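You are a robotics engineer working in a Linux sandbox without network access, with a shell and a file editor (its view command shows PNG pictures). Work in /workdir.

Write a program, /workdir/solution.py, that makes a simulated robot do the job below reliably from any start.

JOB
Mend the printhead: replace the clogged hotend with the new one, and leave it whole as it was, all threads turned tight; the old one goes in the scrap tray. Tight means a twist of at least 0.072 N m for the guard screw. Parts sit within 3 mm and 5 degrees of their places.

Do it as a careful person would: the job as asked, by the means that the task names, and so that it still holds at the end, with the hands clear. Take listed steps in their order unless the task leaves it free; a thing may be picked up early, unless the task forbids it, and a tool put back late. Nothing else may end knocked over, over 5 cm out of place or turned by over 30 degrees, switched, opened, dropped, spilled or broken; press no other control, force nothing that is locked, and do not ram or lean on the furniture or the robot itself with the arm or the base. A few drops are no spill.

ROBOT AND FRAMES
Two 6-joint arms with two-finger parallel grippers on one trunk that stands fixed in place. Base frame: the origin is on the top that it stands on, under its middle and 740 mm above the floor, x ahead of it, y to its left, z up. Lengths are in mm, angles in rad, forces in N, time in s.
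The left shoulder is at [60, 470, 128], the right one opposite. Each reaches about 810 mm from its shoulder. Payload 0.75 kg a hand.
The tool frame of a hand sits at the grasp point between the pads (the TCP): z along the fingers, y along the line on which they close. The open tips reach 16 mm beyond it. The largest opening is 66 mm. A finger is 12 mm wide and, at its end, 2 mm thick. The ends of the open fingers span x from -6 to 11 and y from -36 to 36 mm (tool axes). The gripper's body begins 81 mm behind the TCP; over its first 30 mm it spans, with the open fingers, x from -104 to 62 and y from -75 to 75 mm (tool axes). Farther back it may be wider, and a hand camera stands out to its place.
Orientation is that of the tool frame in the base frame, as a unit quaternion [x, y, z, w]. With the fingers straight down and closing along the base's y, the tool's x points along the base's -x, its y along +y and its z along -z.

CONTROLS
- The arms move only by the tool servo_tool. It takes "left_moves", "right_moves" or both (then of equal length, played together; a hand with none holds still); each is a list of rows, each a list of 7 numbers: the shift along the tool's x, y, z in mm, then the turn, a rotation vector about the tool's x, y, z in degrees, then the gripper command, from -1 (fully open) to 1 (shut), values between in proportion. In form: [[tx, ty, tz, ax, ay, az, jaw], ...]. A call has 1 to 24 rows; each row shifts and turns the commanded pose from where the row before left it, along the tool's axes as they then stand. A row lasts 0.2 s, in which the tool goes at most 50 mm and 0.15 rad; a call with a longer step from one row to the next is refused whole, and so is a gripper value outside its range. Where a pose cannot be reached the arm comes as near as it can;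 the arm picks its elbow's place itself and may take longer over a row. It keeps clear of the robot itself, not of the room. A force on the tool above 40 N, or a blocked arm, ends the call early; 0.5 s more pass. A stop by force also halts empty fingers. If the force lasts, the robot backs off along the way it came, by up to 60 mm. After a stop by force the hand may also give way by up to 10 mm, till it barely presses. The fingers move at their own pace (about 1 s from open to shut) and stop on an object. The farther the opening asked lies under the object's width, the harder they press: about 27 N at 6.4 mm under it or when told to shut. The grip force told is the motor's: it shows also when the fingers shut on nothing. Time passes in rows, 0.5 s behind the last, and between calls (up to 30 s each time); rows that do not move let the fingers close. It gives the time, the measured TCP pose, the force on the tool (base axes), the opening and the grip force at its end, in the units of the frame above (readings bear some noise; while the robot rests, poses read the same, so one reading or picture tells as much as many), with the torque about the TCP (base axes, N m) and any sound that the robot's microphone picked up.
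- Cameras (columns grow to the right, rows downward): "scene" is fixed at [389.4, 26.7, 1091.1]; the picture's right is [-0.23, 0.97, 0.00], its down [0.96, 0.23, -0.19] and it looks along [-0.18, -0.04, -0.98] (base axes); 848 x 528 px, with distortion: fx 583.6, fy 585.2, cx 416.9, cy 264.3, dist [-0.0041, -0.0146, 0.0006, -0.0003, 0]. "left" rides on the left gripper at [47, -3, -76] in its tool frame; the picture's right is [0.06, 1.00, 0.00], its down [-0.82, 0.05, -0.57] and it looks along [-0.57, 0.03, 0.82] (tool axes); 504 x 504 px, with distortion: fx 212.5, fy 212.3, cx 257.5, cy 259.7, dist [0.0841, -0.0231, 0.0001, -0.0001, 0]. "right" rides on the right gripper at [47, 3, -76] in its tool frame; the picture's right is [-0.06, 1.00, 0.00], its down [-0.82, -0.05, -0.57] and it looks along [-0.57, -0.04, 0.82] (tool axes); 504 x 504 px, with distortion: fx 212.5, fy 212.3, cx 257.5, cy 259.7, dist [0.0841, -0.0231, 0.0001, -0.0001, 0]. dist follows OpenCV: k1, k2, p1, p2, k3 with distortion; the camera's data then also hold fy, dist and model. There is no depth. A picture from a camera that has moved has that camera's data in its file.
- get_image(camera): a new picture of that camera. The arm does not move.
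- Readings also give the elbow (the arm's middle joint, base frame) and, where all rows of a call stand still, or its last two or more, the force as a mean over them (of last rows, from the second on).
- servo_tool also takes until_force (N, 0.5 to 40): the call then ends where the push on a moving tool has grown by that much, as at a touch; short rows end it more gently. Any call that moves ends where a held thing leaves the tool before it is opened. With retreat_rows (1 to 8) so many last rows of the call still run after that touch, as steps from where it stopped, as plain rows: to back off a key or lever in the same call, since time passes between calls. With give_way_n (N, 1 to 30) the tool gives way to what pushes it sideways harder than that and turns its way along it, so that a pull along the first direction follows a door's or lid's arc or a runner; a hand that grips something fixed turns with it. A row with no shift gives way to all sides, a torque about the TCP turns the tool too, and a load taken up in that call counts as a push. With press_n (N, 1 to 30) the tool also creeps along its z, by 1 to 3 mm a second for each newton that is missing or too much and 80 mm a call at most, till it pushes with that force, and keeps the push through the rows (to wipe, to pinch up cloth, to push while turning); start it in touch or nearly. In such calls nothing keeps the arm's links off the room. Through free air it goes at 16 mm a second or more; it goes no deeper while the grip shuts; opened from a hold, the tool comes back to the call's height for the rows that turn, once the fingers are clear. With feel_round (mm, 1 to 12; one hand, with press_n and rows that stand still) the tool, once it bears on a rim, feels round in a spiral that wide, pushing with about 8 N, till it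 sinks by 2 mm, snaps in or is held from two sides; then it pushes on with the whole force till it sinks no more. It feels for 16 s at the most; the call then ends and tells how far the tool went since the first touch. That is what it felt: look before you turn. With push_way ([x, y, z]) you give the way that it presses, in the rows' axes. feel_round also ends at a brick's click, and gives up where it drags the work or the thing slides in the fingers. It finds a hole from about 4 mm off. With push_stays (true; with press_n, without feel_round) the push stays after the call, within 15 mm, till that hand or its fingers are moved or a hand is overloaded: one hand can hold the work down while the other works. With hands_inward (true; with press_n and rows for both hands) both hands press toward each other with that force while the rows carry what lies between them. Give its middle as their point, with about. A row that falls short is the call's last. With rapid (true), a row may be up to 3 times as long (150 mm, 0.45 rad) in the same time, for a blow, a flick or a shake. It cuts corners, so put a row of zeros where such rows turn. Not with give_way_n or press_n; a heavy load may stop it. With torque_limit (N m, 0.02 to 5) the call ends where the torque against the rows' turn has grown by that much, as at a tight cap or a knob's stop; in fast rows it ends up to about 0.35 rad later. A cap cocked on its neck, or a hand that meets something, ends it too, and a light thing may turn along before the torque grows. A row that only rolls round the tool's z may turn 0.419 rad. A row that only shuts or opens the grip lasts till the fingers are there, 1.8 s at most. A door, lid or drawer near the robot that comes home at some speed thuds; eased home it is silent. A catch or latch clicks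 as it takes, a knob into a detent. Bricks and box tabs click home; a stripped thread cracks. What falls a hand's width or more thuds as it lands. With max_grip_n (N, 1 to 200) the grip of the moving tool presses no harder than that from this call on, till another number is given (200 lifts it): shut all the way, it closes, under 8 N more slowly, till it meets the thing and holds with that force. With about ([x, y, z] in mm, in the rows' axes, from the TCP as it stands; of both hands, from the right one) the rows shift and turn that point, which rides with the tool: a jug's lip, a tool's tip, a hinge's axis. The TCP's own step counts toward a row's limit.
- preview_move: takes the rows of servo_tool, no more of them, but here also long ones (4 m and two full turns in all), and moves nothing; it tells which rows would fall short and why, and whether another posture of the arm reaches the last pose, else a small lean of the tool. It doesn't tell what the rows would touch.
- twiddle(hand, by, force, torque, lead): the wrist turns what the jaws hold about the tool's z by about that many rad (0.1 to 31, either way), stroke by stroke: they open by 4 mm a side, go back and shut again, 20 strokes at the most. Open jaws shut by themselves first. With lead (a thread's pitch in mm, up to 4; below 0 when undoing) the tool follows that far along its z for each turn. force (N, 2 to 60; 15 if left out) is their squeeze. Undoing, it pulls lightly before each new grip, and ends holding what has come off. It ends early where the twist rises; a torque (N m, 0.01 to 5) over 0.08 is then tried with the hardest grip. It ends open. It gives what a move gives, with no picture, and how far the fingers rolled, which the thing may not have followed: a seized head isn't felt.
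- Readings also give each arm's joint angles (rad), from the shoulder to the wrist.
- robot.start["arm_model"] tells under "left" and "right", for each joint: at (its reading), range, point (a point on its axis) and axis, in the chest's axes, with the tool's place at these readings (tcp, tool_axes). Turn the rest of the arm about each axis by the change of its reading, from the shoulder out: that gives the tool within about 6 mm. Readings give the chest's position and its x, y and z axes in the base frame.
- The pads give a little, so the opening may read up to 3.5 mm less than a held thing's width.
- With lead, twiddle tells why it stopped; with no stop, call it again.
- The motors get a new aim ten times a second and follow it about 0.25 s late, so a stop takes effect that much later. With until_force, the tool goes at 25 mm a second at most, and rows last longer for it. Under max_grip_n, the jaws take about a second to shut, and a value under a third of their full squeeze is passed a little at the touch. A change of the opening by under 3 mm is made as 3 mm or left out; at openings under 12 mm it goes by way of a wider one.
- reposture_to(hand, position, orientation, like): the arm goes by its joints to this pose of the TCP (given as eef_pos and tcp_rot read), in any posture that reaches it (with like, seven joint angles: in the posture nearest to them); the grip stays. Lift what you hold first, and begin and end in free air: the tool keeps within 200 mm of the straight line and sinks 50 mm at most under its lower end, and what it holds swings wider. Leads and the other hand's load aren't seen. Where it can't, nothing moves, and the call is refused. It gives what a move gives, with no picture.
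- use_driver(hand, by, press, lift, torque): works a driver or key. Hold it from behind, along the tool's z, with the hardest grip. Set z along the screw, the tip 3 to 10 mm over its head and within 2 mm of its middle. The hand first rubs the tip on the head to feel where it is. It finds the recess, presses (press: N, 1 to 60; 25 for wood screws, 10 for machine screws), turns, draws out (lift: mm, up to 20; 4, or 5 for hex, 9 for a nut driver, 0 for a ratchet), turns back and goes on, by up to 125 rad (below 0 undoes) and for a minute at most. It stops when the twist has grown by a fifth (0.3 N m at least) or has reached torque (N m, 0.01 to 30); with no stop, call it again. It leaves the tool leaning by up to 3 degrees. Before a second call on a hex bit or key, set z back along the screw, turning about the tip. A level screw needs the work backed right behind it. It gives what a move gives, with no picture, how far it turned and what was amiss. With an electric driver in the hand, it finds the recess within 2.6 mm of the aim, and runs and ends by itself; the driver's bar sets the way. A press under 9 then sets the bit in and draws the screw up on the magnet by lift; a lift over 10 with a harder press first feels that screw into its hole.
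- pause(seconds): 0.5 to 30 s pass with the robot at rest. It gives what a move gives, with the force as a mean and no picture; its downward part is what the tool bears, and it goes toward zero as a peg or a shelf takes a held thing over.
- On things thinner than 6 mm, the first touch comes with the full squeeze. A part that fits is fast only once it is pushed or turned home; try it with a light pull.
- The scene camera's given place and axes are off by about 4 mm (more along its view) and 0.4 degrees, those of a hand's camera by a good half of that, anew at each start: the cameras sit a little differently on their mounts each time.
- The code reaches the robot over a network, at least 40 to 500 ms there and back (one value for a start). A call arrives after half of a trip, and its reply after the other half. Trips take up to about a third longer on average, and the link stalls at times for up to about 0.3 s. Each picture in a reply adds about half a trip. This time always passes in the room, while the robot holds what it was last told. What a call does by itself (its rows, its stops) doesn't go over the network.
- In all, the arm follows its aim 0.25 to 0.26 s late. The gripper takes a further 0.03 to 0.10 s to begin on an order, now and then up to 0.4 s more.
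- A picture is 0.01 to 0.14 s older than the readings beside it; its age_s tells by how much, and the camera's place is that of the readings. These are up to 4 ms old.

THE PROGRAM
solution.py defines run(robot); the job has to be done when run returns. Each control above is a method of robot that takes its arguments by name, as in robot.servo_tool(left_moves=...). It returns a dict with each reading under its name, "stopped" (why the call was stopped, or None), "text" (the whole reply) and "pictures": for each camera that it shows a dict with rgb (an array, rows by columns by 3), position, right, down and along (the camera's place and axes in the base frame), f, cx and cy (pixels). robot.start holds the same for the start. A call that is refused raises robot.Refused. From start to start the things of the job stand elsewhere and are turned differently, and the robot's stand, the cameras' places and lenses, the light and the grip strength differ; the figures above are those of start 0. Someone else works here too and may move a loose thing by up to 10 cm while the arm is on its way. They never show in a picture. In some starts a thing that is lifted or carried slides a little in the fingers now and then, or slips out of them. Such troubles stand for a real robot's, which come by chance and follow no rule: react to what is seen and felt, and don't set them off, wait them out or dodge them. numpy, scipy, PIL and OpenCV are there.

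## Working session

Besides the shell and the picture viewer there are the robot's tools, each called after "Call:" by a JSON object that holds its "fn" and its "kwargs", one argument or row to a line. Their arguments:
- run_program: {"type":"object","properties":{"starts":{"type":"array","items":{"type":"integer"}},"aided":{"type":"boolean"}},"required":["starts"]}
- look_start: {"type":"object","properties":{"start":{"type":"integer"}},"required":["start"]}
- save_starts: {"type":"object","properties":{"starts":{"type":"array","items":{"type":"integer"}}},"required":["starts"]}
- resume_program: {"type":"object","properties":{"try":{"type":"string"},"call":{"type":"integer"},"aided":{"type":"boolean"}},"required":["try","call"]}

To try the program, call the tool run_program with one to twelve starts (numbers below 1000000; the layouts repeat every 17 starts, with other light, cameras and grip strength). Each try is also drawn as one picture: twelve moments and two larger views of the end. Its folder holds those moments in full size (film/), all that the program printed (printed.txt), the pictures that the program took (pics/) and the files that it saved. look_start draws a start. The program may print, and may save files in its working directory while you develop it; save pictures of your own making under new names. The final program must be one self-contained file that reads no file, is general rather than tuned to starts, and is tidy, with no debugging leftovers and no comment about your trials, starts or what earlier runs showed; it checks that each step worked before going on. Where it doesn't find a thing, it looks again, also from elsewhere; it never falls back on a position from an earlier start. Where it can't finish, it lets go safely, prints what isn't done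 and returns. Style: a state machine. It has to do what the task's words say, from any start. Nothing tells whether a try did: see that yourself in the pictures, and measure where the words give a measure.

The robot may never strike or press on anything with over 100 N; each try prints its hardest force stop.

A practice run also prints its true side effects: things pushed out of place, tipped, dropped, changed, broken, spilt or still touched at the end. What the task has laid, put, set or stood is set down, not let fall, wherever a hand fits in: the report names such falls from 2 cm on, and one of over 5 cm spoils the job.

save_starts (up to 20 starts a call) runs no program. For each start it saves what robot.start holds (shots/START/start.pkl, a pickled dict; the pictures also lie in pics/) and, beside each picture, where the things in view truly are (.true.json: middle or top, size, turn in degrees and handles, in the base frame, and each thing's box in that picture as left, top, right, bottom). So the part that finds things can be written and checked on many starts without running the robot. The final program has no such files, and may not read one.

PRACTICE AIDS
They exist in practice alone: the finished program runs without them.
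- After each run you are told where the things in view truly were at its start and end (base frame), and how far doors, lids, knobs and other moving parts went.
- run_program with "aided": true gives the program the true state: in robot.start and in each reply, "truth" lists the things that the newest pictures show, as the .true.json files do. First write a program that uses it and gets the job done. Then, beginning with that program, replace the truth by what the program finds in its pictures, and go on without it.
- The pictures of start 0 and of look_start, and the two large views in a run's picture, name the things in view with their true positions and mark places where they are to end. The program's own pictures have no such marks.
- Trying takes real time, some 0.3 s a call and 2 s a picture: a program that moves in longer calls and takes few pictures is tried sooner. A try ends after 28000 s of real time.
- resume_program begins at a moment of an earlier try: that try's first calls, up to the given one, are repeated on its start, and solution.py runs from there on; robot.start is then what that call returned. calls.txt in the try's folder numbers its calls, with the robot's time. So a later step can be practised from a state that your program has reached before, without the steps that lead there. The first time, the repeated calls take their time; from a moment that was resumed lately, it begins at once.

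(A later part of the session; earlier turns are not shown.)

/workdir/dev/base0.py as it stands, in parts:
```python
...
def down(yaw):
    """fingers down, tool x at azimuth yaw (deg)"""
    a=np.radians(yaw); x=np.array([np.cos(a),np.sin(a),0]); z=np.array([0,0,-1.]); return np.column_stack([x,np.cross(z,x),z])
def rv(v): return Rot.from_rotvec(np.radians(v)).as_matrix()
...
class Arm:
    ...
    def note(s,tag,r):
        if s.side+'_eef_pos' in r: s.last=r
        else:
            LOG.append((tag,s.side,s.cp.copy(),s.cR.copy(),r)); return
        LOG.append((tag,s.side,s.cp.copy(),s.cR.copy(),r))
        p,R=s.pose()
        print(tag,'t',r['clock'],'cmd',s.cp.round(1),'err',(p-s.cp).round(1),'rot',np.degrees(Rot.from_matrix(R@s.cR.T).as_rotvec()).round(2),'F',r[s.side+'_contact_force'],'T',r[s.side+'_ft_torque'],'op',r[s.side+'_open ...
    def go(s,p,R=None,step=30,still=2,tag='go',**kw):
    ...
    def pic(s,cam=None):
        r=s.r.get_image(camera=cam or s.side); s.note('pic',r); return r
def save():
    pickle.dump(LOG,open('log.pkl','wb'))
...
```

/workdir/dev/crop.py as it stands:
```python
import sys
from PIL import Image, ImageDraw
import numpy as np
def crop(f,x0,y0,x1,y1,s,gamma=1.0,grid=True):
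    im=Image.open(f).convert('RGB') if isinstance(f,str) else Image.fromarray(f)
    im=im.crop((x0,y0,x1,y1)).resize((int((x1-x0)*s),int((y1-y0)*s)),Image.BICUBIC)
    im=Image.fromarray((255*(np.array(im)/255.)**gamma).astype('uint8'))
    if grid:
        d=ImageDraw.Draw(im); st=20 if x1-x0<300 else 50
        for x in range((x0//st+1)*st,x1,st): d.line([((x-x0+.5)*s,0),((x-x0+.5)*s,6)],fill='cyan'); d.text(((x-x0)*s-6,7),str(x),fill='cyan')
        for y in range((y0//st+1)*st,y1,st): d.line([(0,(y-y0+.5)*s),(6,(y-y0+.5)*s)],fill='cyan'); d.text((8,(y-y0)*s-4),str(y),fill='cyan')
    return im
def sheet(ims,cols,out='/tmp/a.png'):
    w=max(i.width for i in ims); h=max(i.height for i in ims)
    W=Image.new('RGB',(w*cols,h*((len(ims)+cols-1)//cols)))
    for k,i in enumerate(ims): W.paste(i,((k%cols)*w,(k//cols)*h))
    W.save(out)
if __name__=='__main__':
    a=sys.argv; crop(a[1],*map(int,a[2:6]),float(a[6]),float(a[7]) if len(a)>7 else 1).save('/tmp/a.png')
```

View /tmp/a.png

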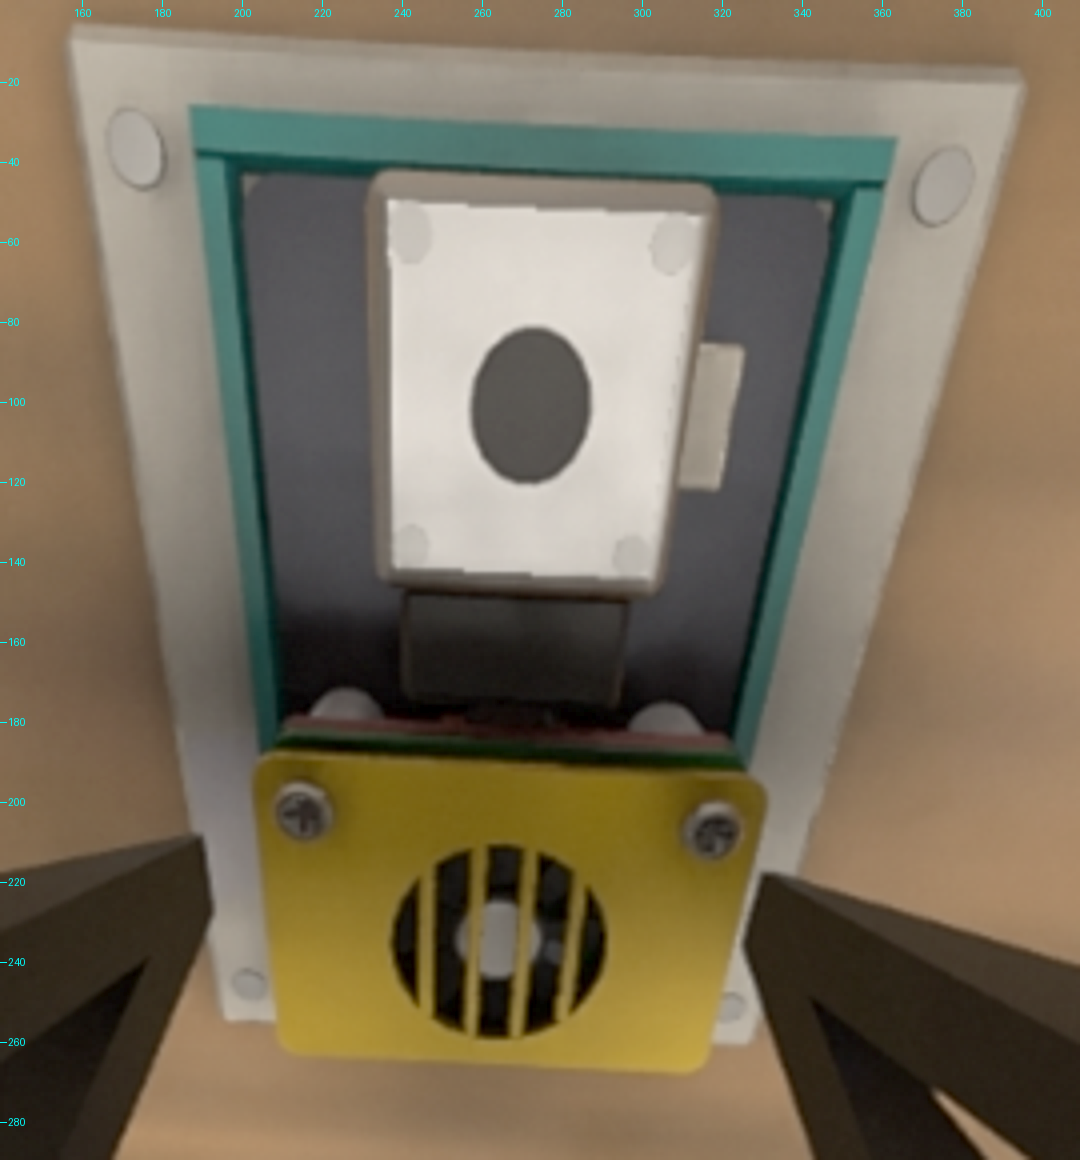

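```bash
cd /workdir; cat > dev/kin.py <<'E'
import numpy as np
from scipy.spatial.transform import Rotation as Rot
def rx(a): c,s=np.cos(a),np.sin(a); return np.array([[1,0,0],[0,c,-s],[0,s,c]])
def ry(a): c,s=np.cos(a),np.sin(a); return np.array([[c,0,s],[0,1,0],[-s,0,c]])
def rz(a): c,s=np.cos(a),np.sin(a); return np.array([[c,-s,0],[s,c,0],[0,0,1]])
UP=np.hypot(60,300); OFF=np.arctan2(60,300); FORE=300.; HAND=199.8
def sh(side): return np.array([60,470. if side=='left' else -470.,128])
def fk(side,q):
    s=-1 if side=='left' else 1
    R=rz(s*q[0]); p=sh(side)+R@ry(q[1]+OFF)@[0,0,UP]
    R=R@ry(q[1]+q[2]); p=p+R@[0,0,FORE]
    R=R@rz(s*q[3])@ry(q[4])@rz(s*q[5]); return p+R@[0,0,HAND],R
def ik(side,p,R):
    s=-1 if side=='left' else 1
    w=p-R[:,2]*HAND-sh(side); a=np.arctan2(w[1],w[0]); r=np.hypot(w[0],w[1]); d=np.linalg.norm(w)
    c=(d*d-UP*UP-FORE*FORE)/(2*UP*FORE)
    if abs(c)>1: return None
    e=np.arccos(c); up=np.arctan2(r,w[2])-np.arctan2(FORE*np.sin(e),UP+FORE*c)
    M=(rz(a)@ry(up+e)).T@R
    return np.array([s*a,up-OFF,e+OFF,s*np.arctan2(M[1,2],M[0,2]),np.arccos(M[2,2]),s*np.arctan2(M[2,1],-M[2,0])])
E
cat > /tmp/t.py <<'E'
import sys; sys.path.insert(0,'dev')
from kin import *
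import pickle
np.set_printoptions(suppress=True,linewidth=200,precision=1)
for tag,side,cp,cR,r in pickle.load(open('runs/003_start2/log.pkl','rb')):
    if tag!='go': continue
    q=np.delete(r['left_joint angles'],2); p=np.array(r['left_eef_pos']); R=Rot.from_quat(r['left_tcp_rot']).as_matrix()
    qm=ik('left',p,R); qc=ik('left',cp,cR)
    if 'q0' not in dir() and r['clock']>6: q0=qm
    print((fk('left',q)[0]-p),'cmd-meas mrad',(1000*(qc-qm)),'q',(1000*(qm-q0)) if 'q0' in dir() else '')
E
python3 /tmp/t.py
```

```text
[ 0.2 -0.2 -0.2] cmd-meas mrad [  1.8 -17.    9.6   2.1  -5.9   8.1] q 
[0.1 0.  0.3] cmd-meas mrad [ 1.2 -5.2 -0.3  1.6  1.8  9.2] q 
[ 0.1 -0.3 -0.4] cmd-meas mrad [  1.9  10.7 -12.3   5.   -1.2   7. ] q 
[ 0.1 -0.7 -0.4] cmd-meas mrad [ 2.1  9.8  5.   5.3 -3.   6.3] q [0. 0. 0. 0. 0. 0.]
[ 0.3  0.2 -0.5] cmd-meas mrad [-0.2  6.   6.   4.4 -4.6  4.3] q [-0.   4.6 -2.2  0.9  2.  -0.3]
[ 0.4 -0.2 -0.3] cmd-meas mrad [-2.   7.8  2.7  3.8 -1.1  2.7] q [-0.5  3.8 -0.2  1.5 -1.1 -1. ]
[ 0.3 -0.1 -0.6] cmd-meas mrad [-4.6  7.2  2.8  4.4 -2.6 -0.1] q [-0.3  5.2 -1.6  0.9  0.8 -0.6]
[ 0.4 -0.1 -0.5] cmd-meas mrad [-5.1  7.9  1.4  4.4 -1.9 -2.6] q [-2.   5.3 -1.4  0.9  0.5 -0.3]
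[-0.1 -0.3  0.2] cmd-meas mrad [-3.4  6.3 -1.5  5.   0.7 -5.1] q [-6.1  7.8  0.2  0.3 -1.7 -0.2]
[-0.1 -0.3  0.2] cmd-meas mrad [-1.1  5.4 -0.2  5.   0.3 -2.8] q [-6.1  7.8  0.2  0.3 -1.7 -0.2]
[-0.1 -0.3 -0.5] cmd-meas mrad [ 1.2  4.5  0.8  5.   0.2 -0.5] q [-6.1  7.9  0.4  0.3 -2.  -0.2]
[-0.1 -0.4 -0.4] cmd-meas mrad [3.6 3.8 1.5 5.  0.2 1.9] q [-6.1  7.7  1.   0.3 -2.4 -0.2]
[-0.4 -0.5 -0.3] cmd-meas mrad [4.7 3.  2.3 5.  0.2 5. ] q [-4.9  7.7  1.4  0.3 -2.8 -1. ]
[-0.1 -0.1 -0.6] cmd-meas mrad [ 5.   2.2  3.4  5.  -0.2  7.3] q [-2.9  7.6  1.5  0.3 -2.8 -1. ]
[-0.2 -0.4 -0.4] cmd-meas mrad [3.7 1.9 3.3 5.  0.3 6. ] q [ 0.7  7.2  2.9  0.3 -3.7  2.6]
[ 0.1 -0.2 -0.5] cmd-meas mrad [ 2.1 -1.2  4.3  5.6  0.5  6.1] q [ 1.7  7.3  6.3 -0.3 -5.3  1.8]
[-0.1 -0.3 -0.6] cmd-meas mrad [ 1.4 -4.4  4.3  6.7 -0.2  5.1] q [ 1.7  7.5 10.6 -1.5 -6.   2.2]
[ 0.2 -0.3 -0.4] cmd-meas mrad [-0.2 -8.   4.6  7.3  1.2  3.2] q [ 2.7  8.1 14.7 -2.1 -8.7  3.5]
[ 0.2 -0.2  0.2] cmd-meas mrad [-0.3 -9.5  2.9  5.9  1.9  3.6] q [  2.1   6.7  20.7  -0.6 -10.9   2.4]
[ 0.1 -0.4 -0.1] cmd-meas mrad [ -0.7 -11.    3.    6.4   1.5   3. ] q [  1.9   5.2  25.   -1.2 -11.8   2.4]
[ 0.2 -0.7 -0.2] cmd-meas mrad [-0.2 -8.3 -0.7  6.4  2.4  3.6] q [  2.    5.4  24.3  -1.2 -11.3   2.5]
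[ 0.2 -0.7 -0.3] cmd-meas mrad [ 0.3 -5.1 -5.   7.   1.6  3.8] q [ 2.2  5.2 24.3 -1.8 -9.2  2.9]
[ 0.2 -0.6 -0.5] cmd-meas mrad [ 0.8 -2.2 -8.6  7.   2.2  4.4] q [ 2.3  5.3 23.5 -1.8 -8.4  3. ]
[-0.  -0.4 -0.2] cmd-meas mrad [  2.2   0.9 -12.    6.4   4.5   5.9] q [ 1.6  5.2 22.6 -1.2 -9.3  2.1]
[ 0.1 -0.5 -0.3] cmd-meas mrad [  2.5   3.1 -12.1   6.4   2.4   4.2] q [ 2.   5.9 18.3 -1.2 -5.7  4.4]
[-0.7 -0.3 -0.7] cmd-meas mrad [  2.6   6.1 -10.1   7.3   1.7   6.1] q [ 2.4  5.9 11.9 -2.  -3.7  3.2]
[-0.6 -0.6 -0.2] cmd-meas mrad [  2.5   5.5 -12.3   7.3   4.6   5.9] q [ 2.6  5.4 12.2 -2.  -3.6  3.3]
[-0.5 -0.2 -0.7] cmd-meas mrad [ 2.   3.7 -8.7  7.3  2.7  5.5] q [ 3.   6.   6.7 -2.   1.3  3.8]
[-0.5 -0.3 -0.3] cmd-meas mrad [ 1.7  2.6 -9.9  7.9  3.1  5.1] q [ 3.3  6.   6.  -2.6  3.9  4.2]
[-0.6 -0.2 -0.4] cmd-meas mrad [  2.6   1.3 -11.2   6.4   3.2   6.5] q [ 2.4  6.2  5.4 -1.1  6.8  2.8]
[-0.3 -0.2 -0.3] cmd-meas mrad [  2.2   0.5 -10.    5.8   4.8   6.3] q [ 2.8  5.9  2.3 -0.5  8.3  3. ]
[-0.1 -0.5 -0.1] cmd-meas mrad [ 1.   0.9 -6.6  7.8  1.6  4.4] q [ 4.   6.7  0.8 -2.6  8.5  4.9]
[-0.1 -0.4 -0.2] cmd-meas mrad [ 1.   1.8 -4.1  7.8 -1.9  4.3] q [ 4.1  6.8  0.2 -2.6  8.9  4.9]
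[-0.4 -0.4 -0. ] cmd-meas mrad [ 2.5  2.8 -2.7  6.1  1.5  6.4] q [ 2.6  7.   0.7 -0.9  2.5  2.9]
[-0.4 -0.5  0.1] cmd-meas mrad [ 2.9  4.6 -2.2  5.   3.1  7.2] q [ 2.1  6.3  2.1  0.3 -2.   2.1]
[-0.1 -0.2  0. ] cmd-meas mrad [2.3 5.4 0.6 4.4 1.5 6.8] q [ 2.7  6.6  1.2  0.9 -3.4  2.4]
[-0.1 -0.1 -0.2] cmd-meas mrad [ 2.2  6.8  1.7  4.4 -1.1  6.7] q [ 2.9  6.3  2.   0.8 -3.9  2.6]
[ 0.  -0.7  0.3] cmd-meas mrad [-0.8  3.6 -0.7  6.9  0.4 -6. ] q [    2.9     6.2     5.7    -1.6    -3.4 -1558.5]
[ 0.2 -0.2 -0.8] cmd-meas mrad [-1.1  2.8 -0.6  9.1  4.3 -8.3] q [    3.2     7.      5.6    -3.9    -7.3 -3127. ]
```

```bash
cd /workdir; cat > dev/e2.py <<'E'
CAM=np.array([47,0,-76.]); ALONG=np.array([-0.57,0,0.82])
def view(target,dist,yaw,tilt):
    """tool pose whose camera looks at target; tilt about tool y"""
    R=down(yaw)@rv([0,tilt,0]); return np.array(target)-R@(CAM+ALONG*dist),R
def run(robot):
    L=Arm(robot,'left'); Rr=Arm(robot,'right')
    c=np.array([188,70,0.])
    try:
        L.go([250,150,220],down(180))
        for yaw,tilt,dist in [(180,0,200),(180,20,190),(180,-10,170),(135,0,180),(90,0,180),(90,-20,170),(90,25,190),(45,0,180),(0,0,180),(0,-20,160),(0,25,190)]:
            p,R=view(c+[0,0,40],dist,yaw,tilt); L.go(p,R); L.pic()
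        L.go([172,100,120],down(90)); L.go([172,150,120],down(180))
        L.go([200,280,60],down(180))
        for j in (-1,-0.6,-0.2,0.2,0.5,0.7,1):
            L.jaw=j; L.go(L.cp,still=4); L.pic()
        L.jaw=-1; L.go([172,150,120]); L.go([172,70,110])
        q=ik('left',L.cp,L.cR); q0=q.copy(); rng=np.random.default_rng(0); d=np.ones(6)
        for i in range(150):
            d*=np.where(rng.random(6)<0.15,-1,1); d=np.where(abs(q-q0)>0.035,-np.sign(q-q0),d)
            q=q+d*rng.choice([0,1,2,4,8],6)*1e-3
            L.go(*fk('left',q),tag='id',still=(0,2,5)[i//50])
        L.go([200,100,200])
        for y,z in((160,200),(40,200),(160,130),(40,130)):
            L.go([380-(200-z)*0.6+(y-100)*-0.1,y,z+20],down(180)); L.pic()
    finally:
        save()
E
cat dev/kin.py dev/base0.py dev/e2.py > solution.py; sed -i "s/        print(tag,'t'/        if r['stopped']: print(tag,'t'/" solution.py
```

```text
(no output)
```

Call:
{"fn": "run_program", "kwargs": {
  "starts": [2]
}}

```text
start 2: the program ran to its end; ended at 253 s after 201 calls; force stops 0; side effects: none; picture: runs/004_start2/film.png
truly, at the start (base frame, mm): new hotend middle [41.0, -123.0, 11.0], turned -133.0 degrees; neck clamp middle [181.0, 70.0, 35.0], turned -90.0 degrees; fan duct middle [162.0, 70.0, 29.0], turned -90.0 degrees; small fan middle [159.0, 70.0, 49.0], turned -90.0 degrees; fan guard middle [162.0, 70.0, 53.0], turned -90.0 degrees; guard screw middle [181.0, 40.0, 54.0], turned -90.0 degrees; clogged hotend middle [156.0, 70.0, 23.0], turned -90.0 degrees; scrap tray top [68.0, -275.0, 4.0], turned -90.0 degrees; electric cross screwdriver middle [247.0, -191.0, 159.0], turned -111.0 degrees; cross screwdriver middle [276.0, -113.0, 101.0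], turned -111.0 degrees; way bar (green end pushed in: it drives in; red: o middle [252.0, -193.0, 108.0], slid to -5.0 (shut -5.0, open 5.0); leaflet middle [482.0, 96.0, 133.0], turned -84.0 degrees; tool block middle [261.0, -151.0, 35.0], turned -111.0 degrees; printhead carriage middle [188.0, 70.0, 30.0], turned -90.0 degrees; scrap tray middle [68.0, -275.0, 13.0], turned -90.0 degrees
truly, at the end (base frame, mm): new hotend middle [41.0, -123.0, 11.0], turned -133.0 degrees; neck clamp middle [181.0, 70.0, 35.0], turned -90.0 degrees; fan duct middle [162.0, 70.0, 29.0], turned -90.0 degrees; small fan middle [159.0, 70.0, 49.0], turned -90.0 degrees; fan guard middle [162.0, 70.0, 53.0], turned -90.0 degrees; guard screw middle [181.0, 40.0, 54.0], turned -90.0 degrees; clogged hotend middle [156.0, 70.0, 23.0], turned -90.0 degrees; scrap tray top [68.0, -275.0, 4.0], turned -90.0 degrees; electric cross screwdriver middle [247.0, -191.0, 159.0], turned -111.0 degrees; leaflet middle [482.0, 96.0, 133.0], turned -84.0 degrees; cross screwdriver middle [276.0, -113.0, 101.0], turned -111.0 degrees; way bar (green end pushed in: it drives in; red: o middle [252.0, -193.0, 108.0], slid to -5.0 (shut -5.0, open 5.0); printhead carriage middle [188.0, 70.0, 30.0], turned -90.0 degrees; tool block middle [261.0, -151.0, 35.0], turned -111.0 degrees; scrap tray middle [68.0, -275.0, 13.0], turned -90.0 degrees
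truly, parts that move: way bar (green end pushed in: it drives in; red: o slides from -5 (shut) to 5 (open) mm: -5 at the start, -5 to -5 on the way, -5 at the end; electric cross screwdriver shaft turns from 0 (shut) to 360 (open) degrees: -0 at the start, -0 to -0 on the way, -0 at the end
```

```bash
cd /workdir; ls runs; ls runs/*/pics | tr '\n' ' '
```

```text
002_start2
003_start2
004_start2
runs/002_start2/pics: 000_left.json 000_left.png 000_right.json 000_right.png 000_scene.json 000_scene.png 002_left.json 002_left.png  runs/003_start2/pics: 000_left.json 000_left.png 000_right.json 000_right.png 000_scene.json 000_scene.png 002_left.json 002_left.png 006_left.json 006_left.png 008_left.json 008_left.png 050_left.json 050_left.png 053_left.json 053_left.png  runs/004_start2/pics: 000_left.json 000_left.png 000_right.json 000_right.png 000_scene.json 000_scene.png 003_left.json 003_left.png 006_left.json 006_left.png 008_left.json 008_left.png 010_left.json 010_left.png 013_left.json 013_left.png 015_left.json 015_left.png 017_left.json 017_left.png 020_left.json 020_left.png 022_left.json 022_left.png 024_left.json 024_left.png 027_left.json 027_left.png 033_left.json 033_left.png 036_left.json 036_left.png 038_left.json 038_left.png 040_left.json 040_left.png 043_left.json 043_left.png 045_left.json 045_left.png 047_left.json 047_left.png 227_left.json 227_left.png 229_left.json 229_left.png 231_left.json 231_left.png 234_left.json 234_left.png 
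```

```bash
cd /workdir; python3 - <<'E'
import sys; sys.path.insert(0,'dev')
from crop import *
P='runs/004_start2/pics/%03d_left.png'
sheet([crop(P%i,60,60,444,420,1.3,0.8,False) for i in (6,15,17,24,27,47)],3)
sheet([crop(P%i,0,0,504,504,1.5,0.8,False).rotate(180) for i in (231,234)],2,'/tmp/b.png')
E
cat > /tmp/t.py <<'E'
import sys; sys.path.insert(0,'dev')
from kin import *
import pickle
import matplotlib; matplotlib.use('Agg'); import matplotlib.pyplot as plt
E
python3 /tmp/t.py; pip list 2>/dev/null
```

```text
Traceback (most recent call last):
  File "/tmp/t.py", line 4, in <module>
    import matplotlib; matplotlib.use('Agg'); import matplotlib.pyplot as plt
    ^^^^^^^^^^^^^^^^^
ModuleNotFoundError: No module named 'matplotlib'
```

View /tmp/a.png

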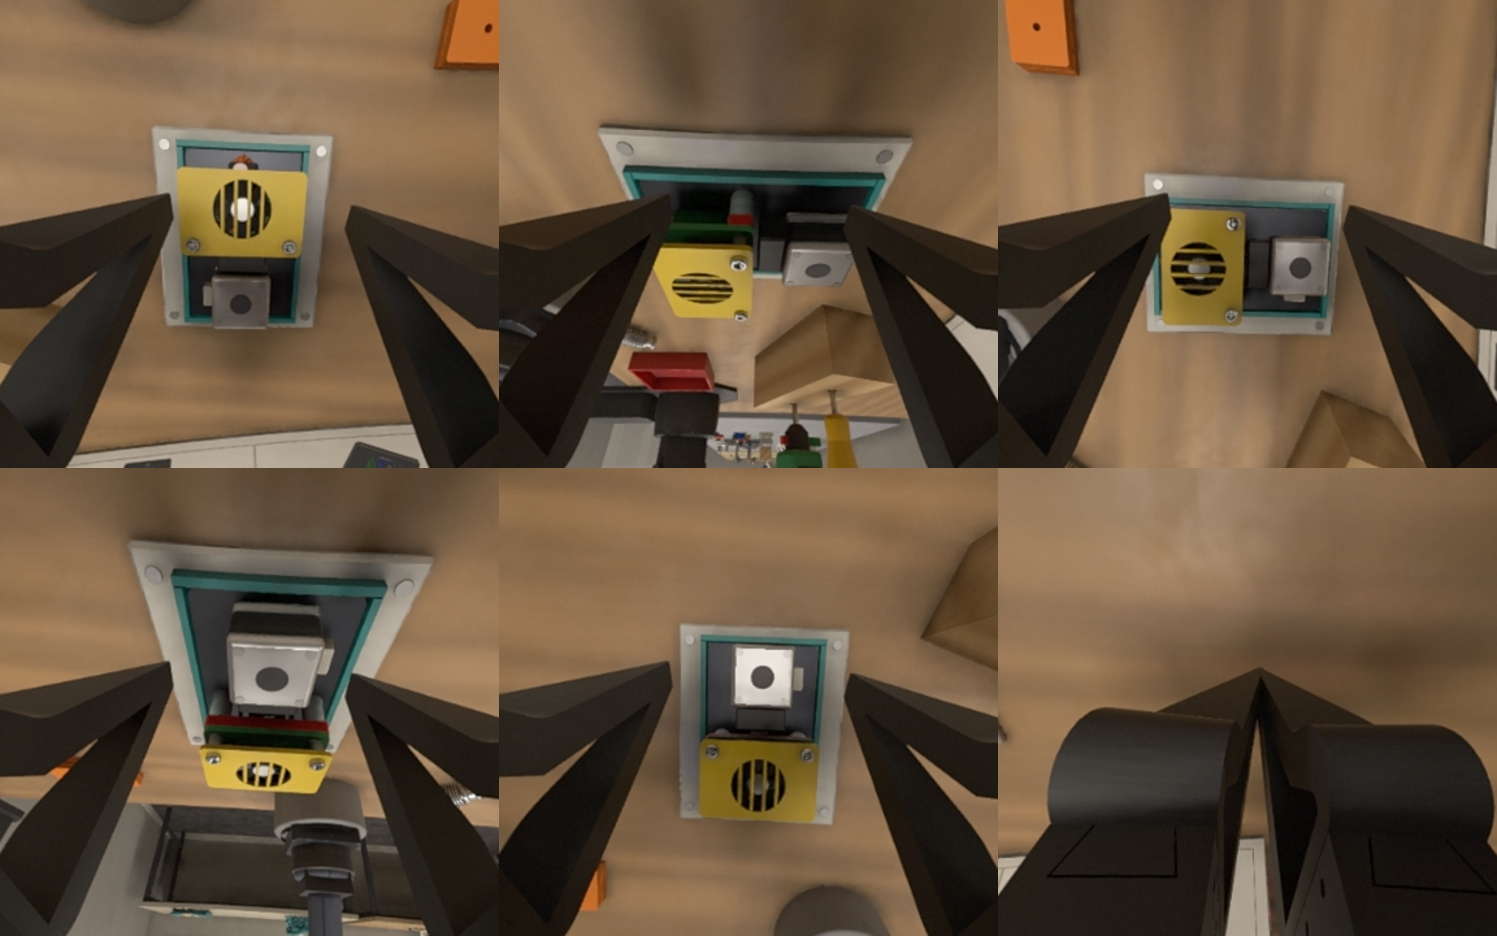

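View /tmp/b.png

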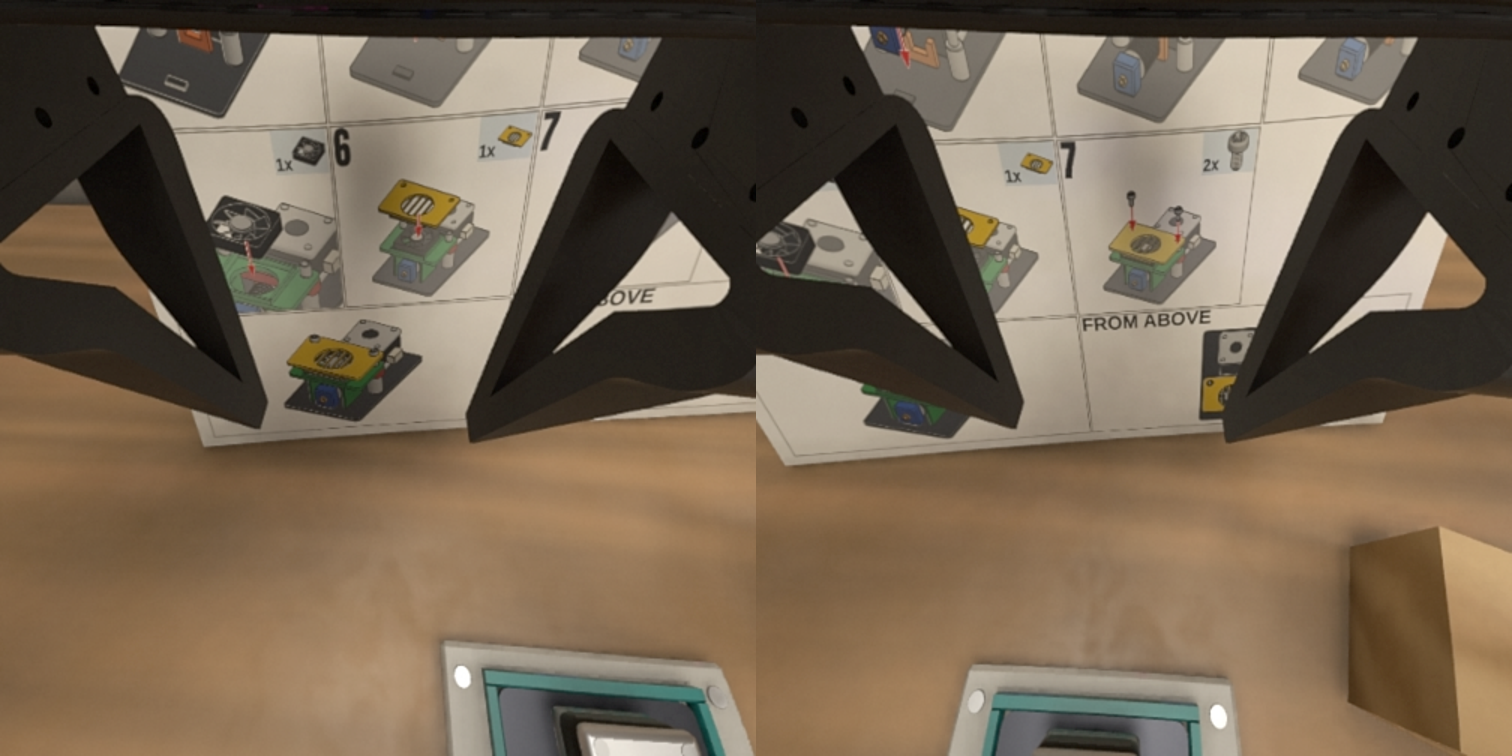

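```bash
cd /workdir
python3 - <<'E'
import cv2,numpy as np
np.set_printoptions(linewidth=220)
im=cv2.imread('runs/003_start2/pics/053_left.png')[...,::-1]
print(im[100,190:208].T); print(im[240,308:324].T); print(im[100,252:262].T)
im=cv2.imread('shots/5/pics/000_left.png')[...,::-1]
E
cat > /tmp/t.py <<'E'
import sys; sys.path.insert(0,'dev')
from kin import *
import pickle
from scipy.optimize import least_squares
np.set_printoptions(suppress=True,linewidth=200,precision=1)
Q=[];C=[]
for tag,side,cp,cR,r in pickle.load(open('runs/004_start2/log.pkl','rb')):
    if tag!='id': continue
    q=np.delete(r['left_joint angles'],2); p=np.array(r['left_eef_pos']); R=Rot.from_quat(r['left_tcp_rot']).as_matrix()
    def res(x):
        a,b=fk('left',x); return np.r_[(a-p)/0.08,Rot.from_matrix(b@R.T).as_rotvec()/0.0007,(x-q)/0.0004]
    Q.append(least_squares(res,q).x); C.append(ik('left',cp,cR))
Q=np.array(Q)*1e3;C=np.array(C)*1e3
pickle.dump((Q,C),open('/tmp/qc.pkl','wb'))
for j in range(6):
    print('joint',j)
    for a,b in((1,50),(50,100),(100,150)):
        gap=C[a:b,j]-Q[a-1:b-1,j]; mv=Q[a:b,j]-Q[a-1:b-1,j]; o=np.argsort(gap)[::2]
        print(' '.join('%.0f:%.1f'%(gap[i],mv[i]) for i in o))
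E
python3 /tmp/t.py
```

```text
[[115 112 109 106  94  68  53  49  47  49  50  31   7   6  26  51  56  56]
 [108 104 103 102  98  85  81  83  82  83  81  59  30  22  35  54  55  55]
 [ 96  93  91  92  89  77  74  76  75  76  76  55  27  20  35  55  58  58]]
[[131 131 132 133 132 131 131 132 132 133 132 131 128 127 142 156]
 [101 101 102 103 102 102 103 103 103 103 103 103 101 103 123 142]
 [ 29  29  30  31  30  29  31  31  31  32  32  33  35  48  85 118]]
[[210 209 208 211 208 148  71  54  57  58]
 [201 200 200 203 201 142  67  51  54  55]
 [190 190 190 193 192 135  62  47  50  51]]
joint 0
-14:-7.4 -12:-5.8 -11:-1.9 -9:-0.6 -9:-0.5 -9:-0.7 -8:-1.6 -8:-0.2 -7:-0.1 -7:-0.6 -6:-0.1 -6:0.1 -4:-0.2 -2:-0.0 -2:-0.1 -2:-0.0 -1:0.4 0:-0.3 2:0.2 3:1.4 4:2.6 5:2.2 6:5.6 8:7.4 10:7.9
-14:-5.3 -11:-3.2 -9:-2.9 -8:-3.0 -7:0.1 -7:-1.0 -6:-0.4 -5:-0.3 -4:-0.3 -3:-0.1 -2:0.4 -1:0.4 -0:-0.3 -0:0.3 0:-0.0 0:0.3 1:-0.0 1:0.9 1:0.2 2:0.7 3:0.6 4:2.9 5:1.4 8:10.0 9:6.1
-13:-9.3 -12:-8.0 -11:-6.2 -11:-8.0 -10:-2.9 -9:-2.5 -8:0.1 -7:-2.1 -7:-2.3 -6:0.1 -5:-0.6 -4:-0.8 -3:-0.1 -3:-0.5 -1:-0.0 0:-0.1 2:0.5 3:0.4 3:0.4 4:1.9 4:1.4 5:2.4 7:5.2 8:6.5 11:7.9
joint 1
-22:-6.6 -20:-6.4 -19:-1.4 -17:-5.7 -16:-2.3 -16:-0.3 -13:-1.8 -12:-0.3 -8:-0.6 -7:-0.2 -6:-0.0 -5:-0.2 -2:-0.5 0:0.2 5:1.2 6:0.2 7:0.1 9:1.4 9:3.1 10:0.1 10:4.4 12:3.2 14:5.8 16:4.7 19:9.2
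-24:-10.1 -22:-5.5 -20:-5.3 -16:-1.9 -15:-1.7 -14:-0.3 -14:0.3 -11:-0.2 -8:-0.2 -6:-0.1 -4:-0.0 -3:-0.1 -2:0.0 -2:-0.4 -0:-0.0 -0:-0.3 1:-0.2 1:0.2 2:-0.3 4:0.1 6:0.3 7:1.4 8:2.2 9:1.3 14:5.4
-23:-9.4 -21:-5.6 -18:-4.7 -16:-0.4 -15:-0.6 -14:-0.5 -14:-0.2 -13:-0.9 -12:-1.1 -12:-0.1 -4:-0.3 -4:-0.3 -4:0.1 -3:0.3 -1:-0.6 0:0.3 1:0.1 3:0.2 4:-0.0 4:-0.2 5:0.6 5:1.3 7:-0.3 9:2.7 11:3.4
joint 2
-18:-8.9 -14:-9.3 -12:-5.2 -11:-1.8 -10:-0.4 -10:-3.4 -7:-0.7 -7:-2.4 -6:0.5 -4:-0.5 -3:0.4 -2:0.2 -2:0.3 -1:-0.3 -1:0.1 -1:-0.3 -0:-0.2 1:0.2 1:0.3 2:-0.2 3:0.3 3:0.3 4:0.5 5:-0.5 11:8.4
-17:-8.1 -15:-5.2 -10:-3.2 -8:-1.0 -4:-0.7 -2:0.3 -1:-0.4 1:0.2 2:0.2 3:-0.0 4:2.0 4:0.5 5:0.5 5:1.0 6:0.4 6:0.4 7:0.4 7:0.1 8:0.6 9:4.1 11:0.5 11:4.8 12:4.4 12:4.2 15:9.3
-16:-6.4 -15:-3.9 -14:-9.5 -9:-2.7 -9:-1.9 -7:-0.3 -6:-0.4 -6:-1.3 -5:0.2 -3:-1.4 -2:0.2 -2:-0.9 -0:-0.4 1:-0.0 2:0.1 3:-0.1 3:0.1 3:-0.1 3:0.0 5:0.4 6:3.9 6:1.4 9:6.5 10:5.0 11:8.6
joint 3
-3:-7.6 0:-6.5 3:-5.9 3:-5.6 4:-5.2 6:-0.1 7:-1.7 7:-0.0 8:-0.3 8:0.3 8:-1.6 9:-1.4 10:0.3 11:-0.5 12:0.0 13:-0.2 14:0.1 14:-0.1 15:0.0 15:-0.2 16:1.3 16:7.3 16:7.2 18:3.0 24:8.9
-3:-6.9 0:-6.4 2:-9.0 4:-5.3 4:-7.1 5:0.2 6:-6.4 6:-5.3 7:-0.2 7:0.2 8:-0.0 8:0.1 10:-0.3 10:0.1 11:0.1 12:-0.4 14:-0.1 14:-0.0 15:0.5 16:0.3 17:0.3 17:7.8 20:6.9 22:6.9 23:7.8
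1:-6.9 3:-7.1 5:-5.4 6:-0.4 7:0.5 8:0.5 9:-0.1 9:0.3 10:0.4 10:-0.2 10:-0.3 10:-0.2 11:0.0 11:-0.0 11:0.1 11:0.0 12:0.2 12:-0.2 12:-0.4 13:0.6 14:-0.6 14:0.0 15:6.9 18:8.3 20:7.8
joint 4
-12:-5.2 -11:-2.0 -10:-2.3 -8:-9.2 -8:0.0 -6:-0.7 -5:-3.3 -5:-5.3 -4:-0.2 -3:-2.3 -2:-0.5 -2:0.3 -1:-0.3 -1:0.6 -1:-3.3 0:0.4 1:2.2 2:4.1 3:3.1 4:2.4 4:3.7 5:10.5 6:0.2 7:11.9 13:9.6
-8:-7.3 -7:-7.2 -6:-7.1 -5:-0.6 -4:-1.4 -4:-3.2 -3:1.8 -3:-2.6 -2:-2.1 -2:0.7 -1:-1.8 -1:-0.6 -0:-1.5 1:0.0 2:6.3 2:5.3 3:6.4 3:1.1 4:3.9 4:4.3 5:3.9 7:1.9 9:8.1 9:8.2 11:5.2
-11:-11.8 -9:-9.6 -9:-6.7 -8:-3.1 -6:-1.2 -5:-5.7 -4:-0.2 -4:-3.8 -3:-3.3 -2:0.2 -2:-2.3 -2:2.4 -1:-3.7 -1:0.1 -0:3.5 1:-0.6 2:-1.5 2:4.2 3:2.3 4:0.8 5:4.3 5:3.5 8:4.0 11:0.3 12:6.4
joint 5
-24:-10.3 -20:-6.8 -16:-0.1 -16:-3.7 -14:-5.2 -12:-3.3 -12:-2.0 -11:-3.7 -10:-0.9 -9:-2.4 -9:-0.0 -9:-1.7 -8:-0.1 -8:0.4 -7:1.3 -5:-0.5 -4:-0.1 -2:-0.1 -2:-0.1 -2:0.3 1:0.4 4:-0.0 5:7.3 6:6.8 12:11.0
-18:-7.2 -15:-2.9 -13:0.1 -11:-2.8 -10:-0.1 -9:-1.5 -9:-0.1 -7:-0.1 -7:-0.1 -6:0.1 -5:-1.2 -2:-0.0 -2:-0.2 -2:-0.3 -1:-0.2 -1:0.4 -1:-0.2 -0:0.0 1:0.0 2:2.0 3:0.7 3:3.1 6:11.0 7:4.1 10:7.2
-21:-9.5 -18:-6.0 -17:-6.8 -15:-3.6 -14:0.1 -13:-0.0 -12:-0.7 -11:-1.2 -9:0.0 -9:-0.1 -8:-1.9 -6:0.4 -5:-0.2 -5:-0.1 -4:0.1 -3:0.4 -3:-0.1 -2:0.2 -1:-0.1 -1:-0.1 1:4.6 1:2.8 2:0.0 2:1.6 5:5.0
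```

```bash
cd /workdir; cat > dev/plot.py <<'E'
import numpy as np, cv2
def plot(panels,out='/tmp/a.png',w=1400,h=170):
    cols=[(0,0,0),(0,0,255),(255,0,0),(0,150,0),(200,0,200),(0,150,200)]
    im=np.full((h*len(panels),w,3),255,np.uint8)
    for k,(name,ser) in enumerate(panels):
        lo=min(np.nanmin(s) for s in ser); hi=max(np.nanmax(s) for s in ser)+1e-9
        for s,c in zip(ser,cols):
            pts=np.c_[np.linspace(50,w-10,len(s)),k*h+h-8-(np.array(s)-lo)/(hi-lo)*(h-16)]
            cv2.polylines(im,[np.round(pts*16).astype(np.int32)],False,c,1,cv2.LINE_AA,4)
            for p in pts: cv2.circle(im,tuple(np.round(p).astype(int)),1,c,-1)
        cv2.putText(im,'%.1f'%hi,(0,k*h+14),0,.4,(0,0,0)); cv2.putText(im,'%.1f'%lo,(0,k*h+h-6),0,.4,(0,0,0)); cv2.putText(im,name,(0,k*h+h//2),0,.4,(0,0,0))
        im[k*h]=180
    cv2.imwrite(out,im)
E
python3 - <<'E'
import sys; sys.path.insert(0,'dev')
from plot import *; import pickle
Q,C=pickle.load(open('/tmp/qc.pkl','rb'))
plot([('j%d'%j,[C[:,j]-C[0,j],Q[:,j]-C[0,j]]) for j in range(6)])
E
```

```text
(no output)
```

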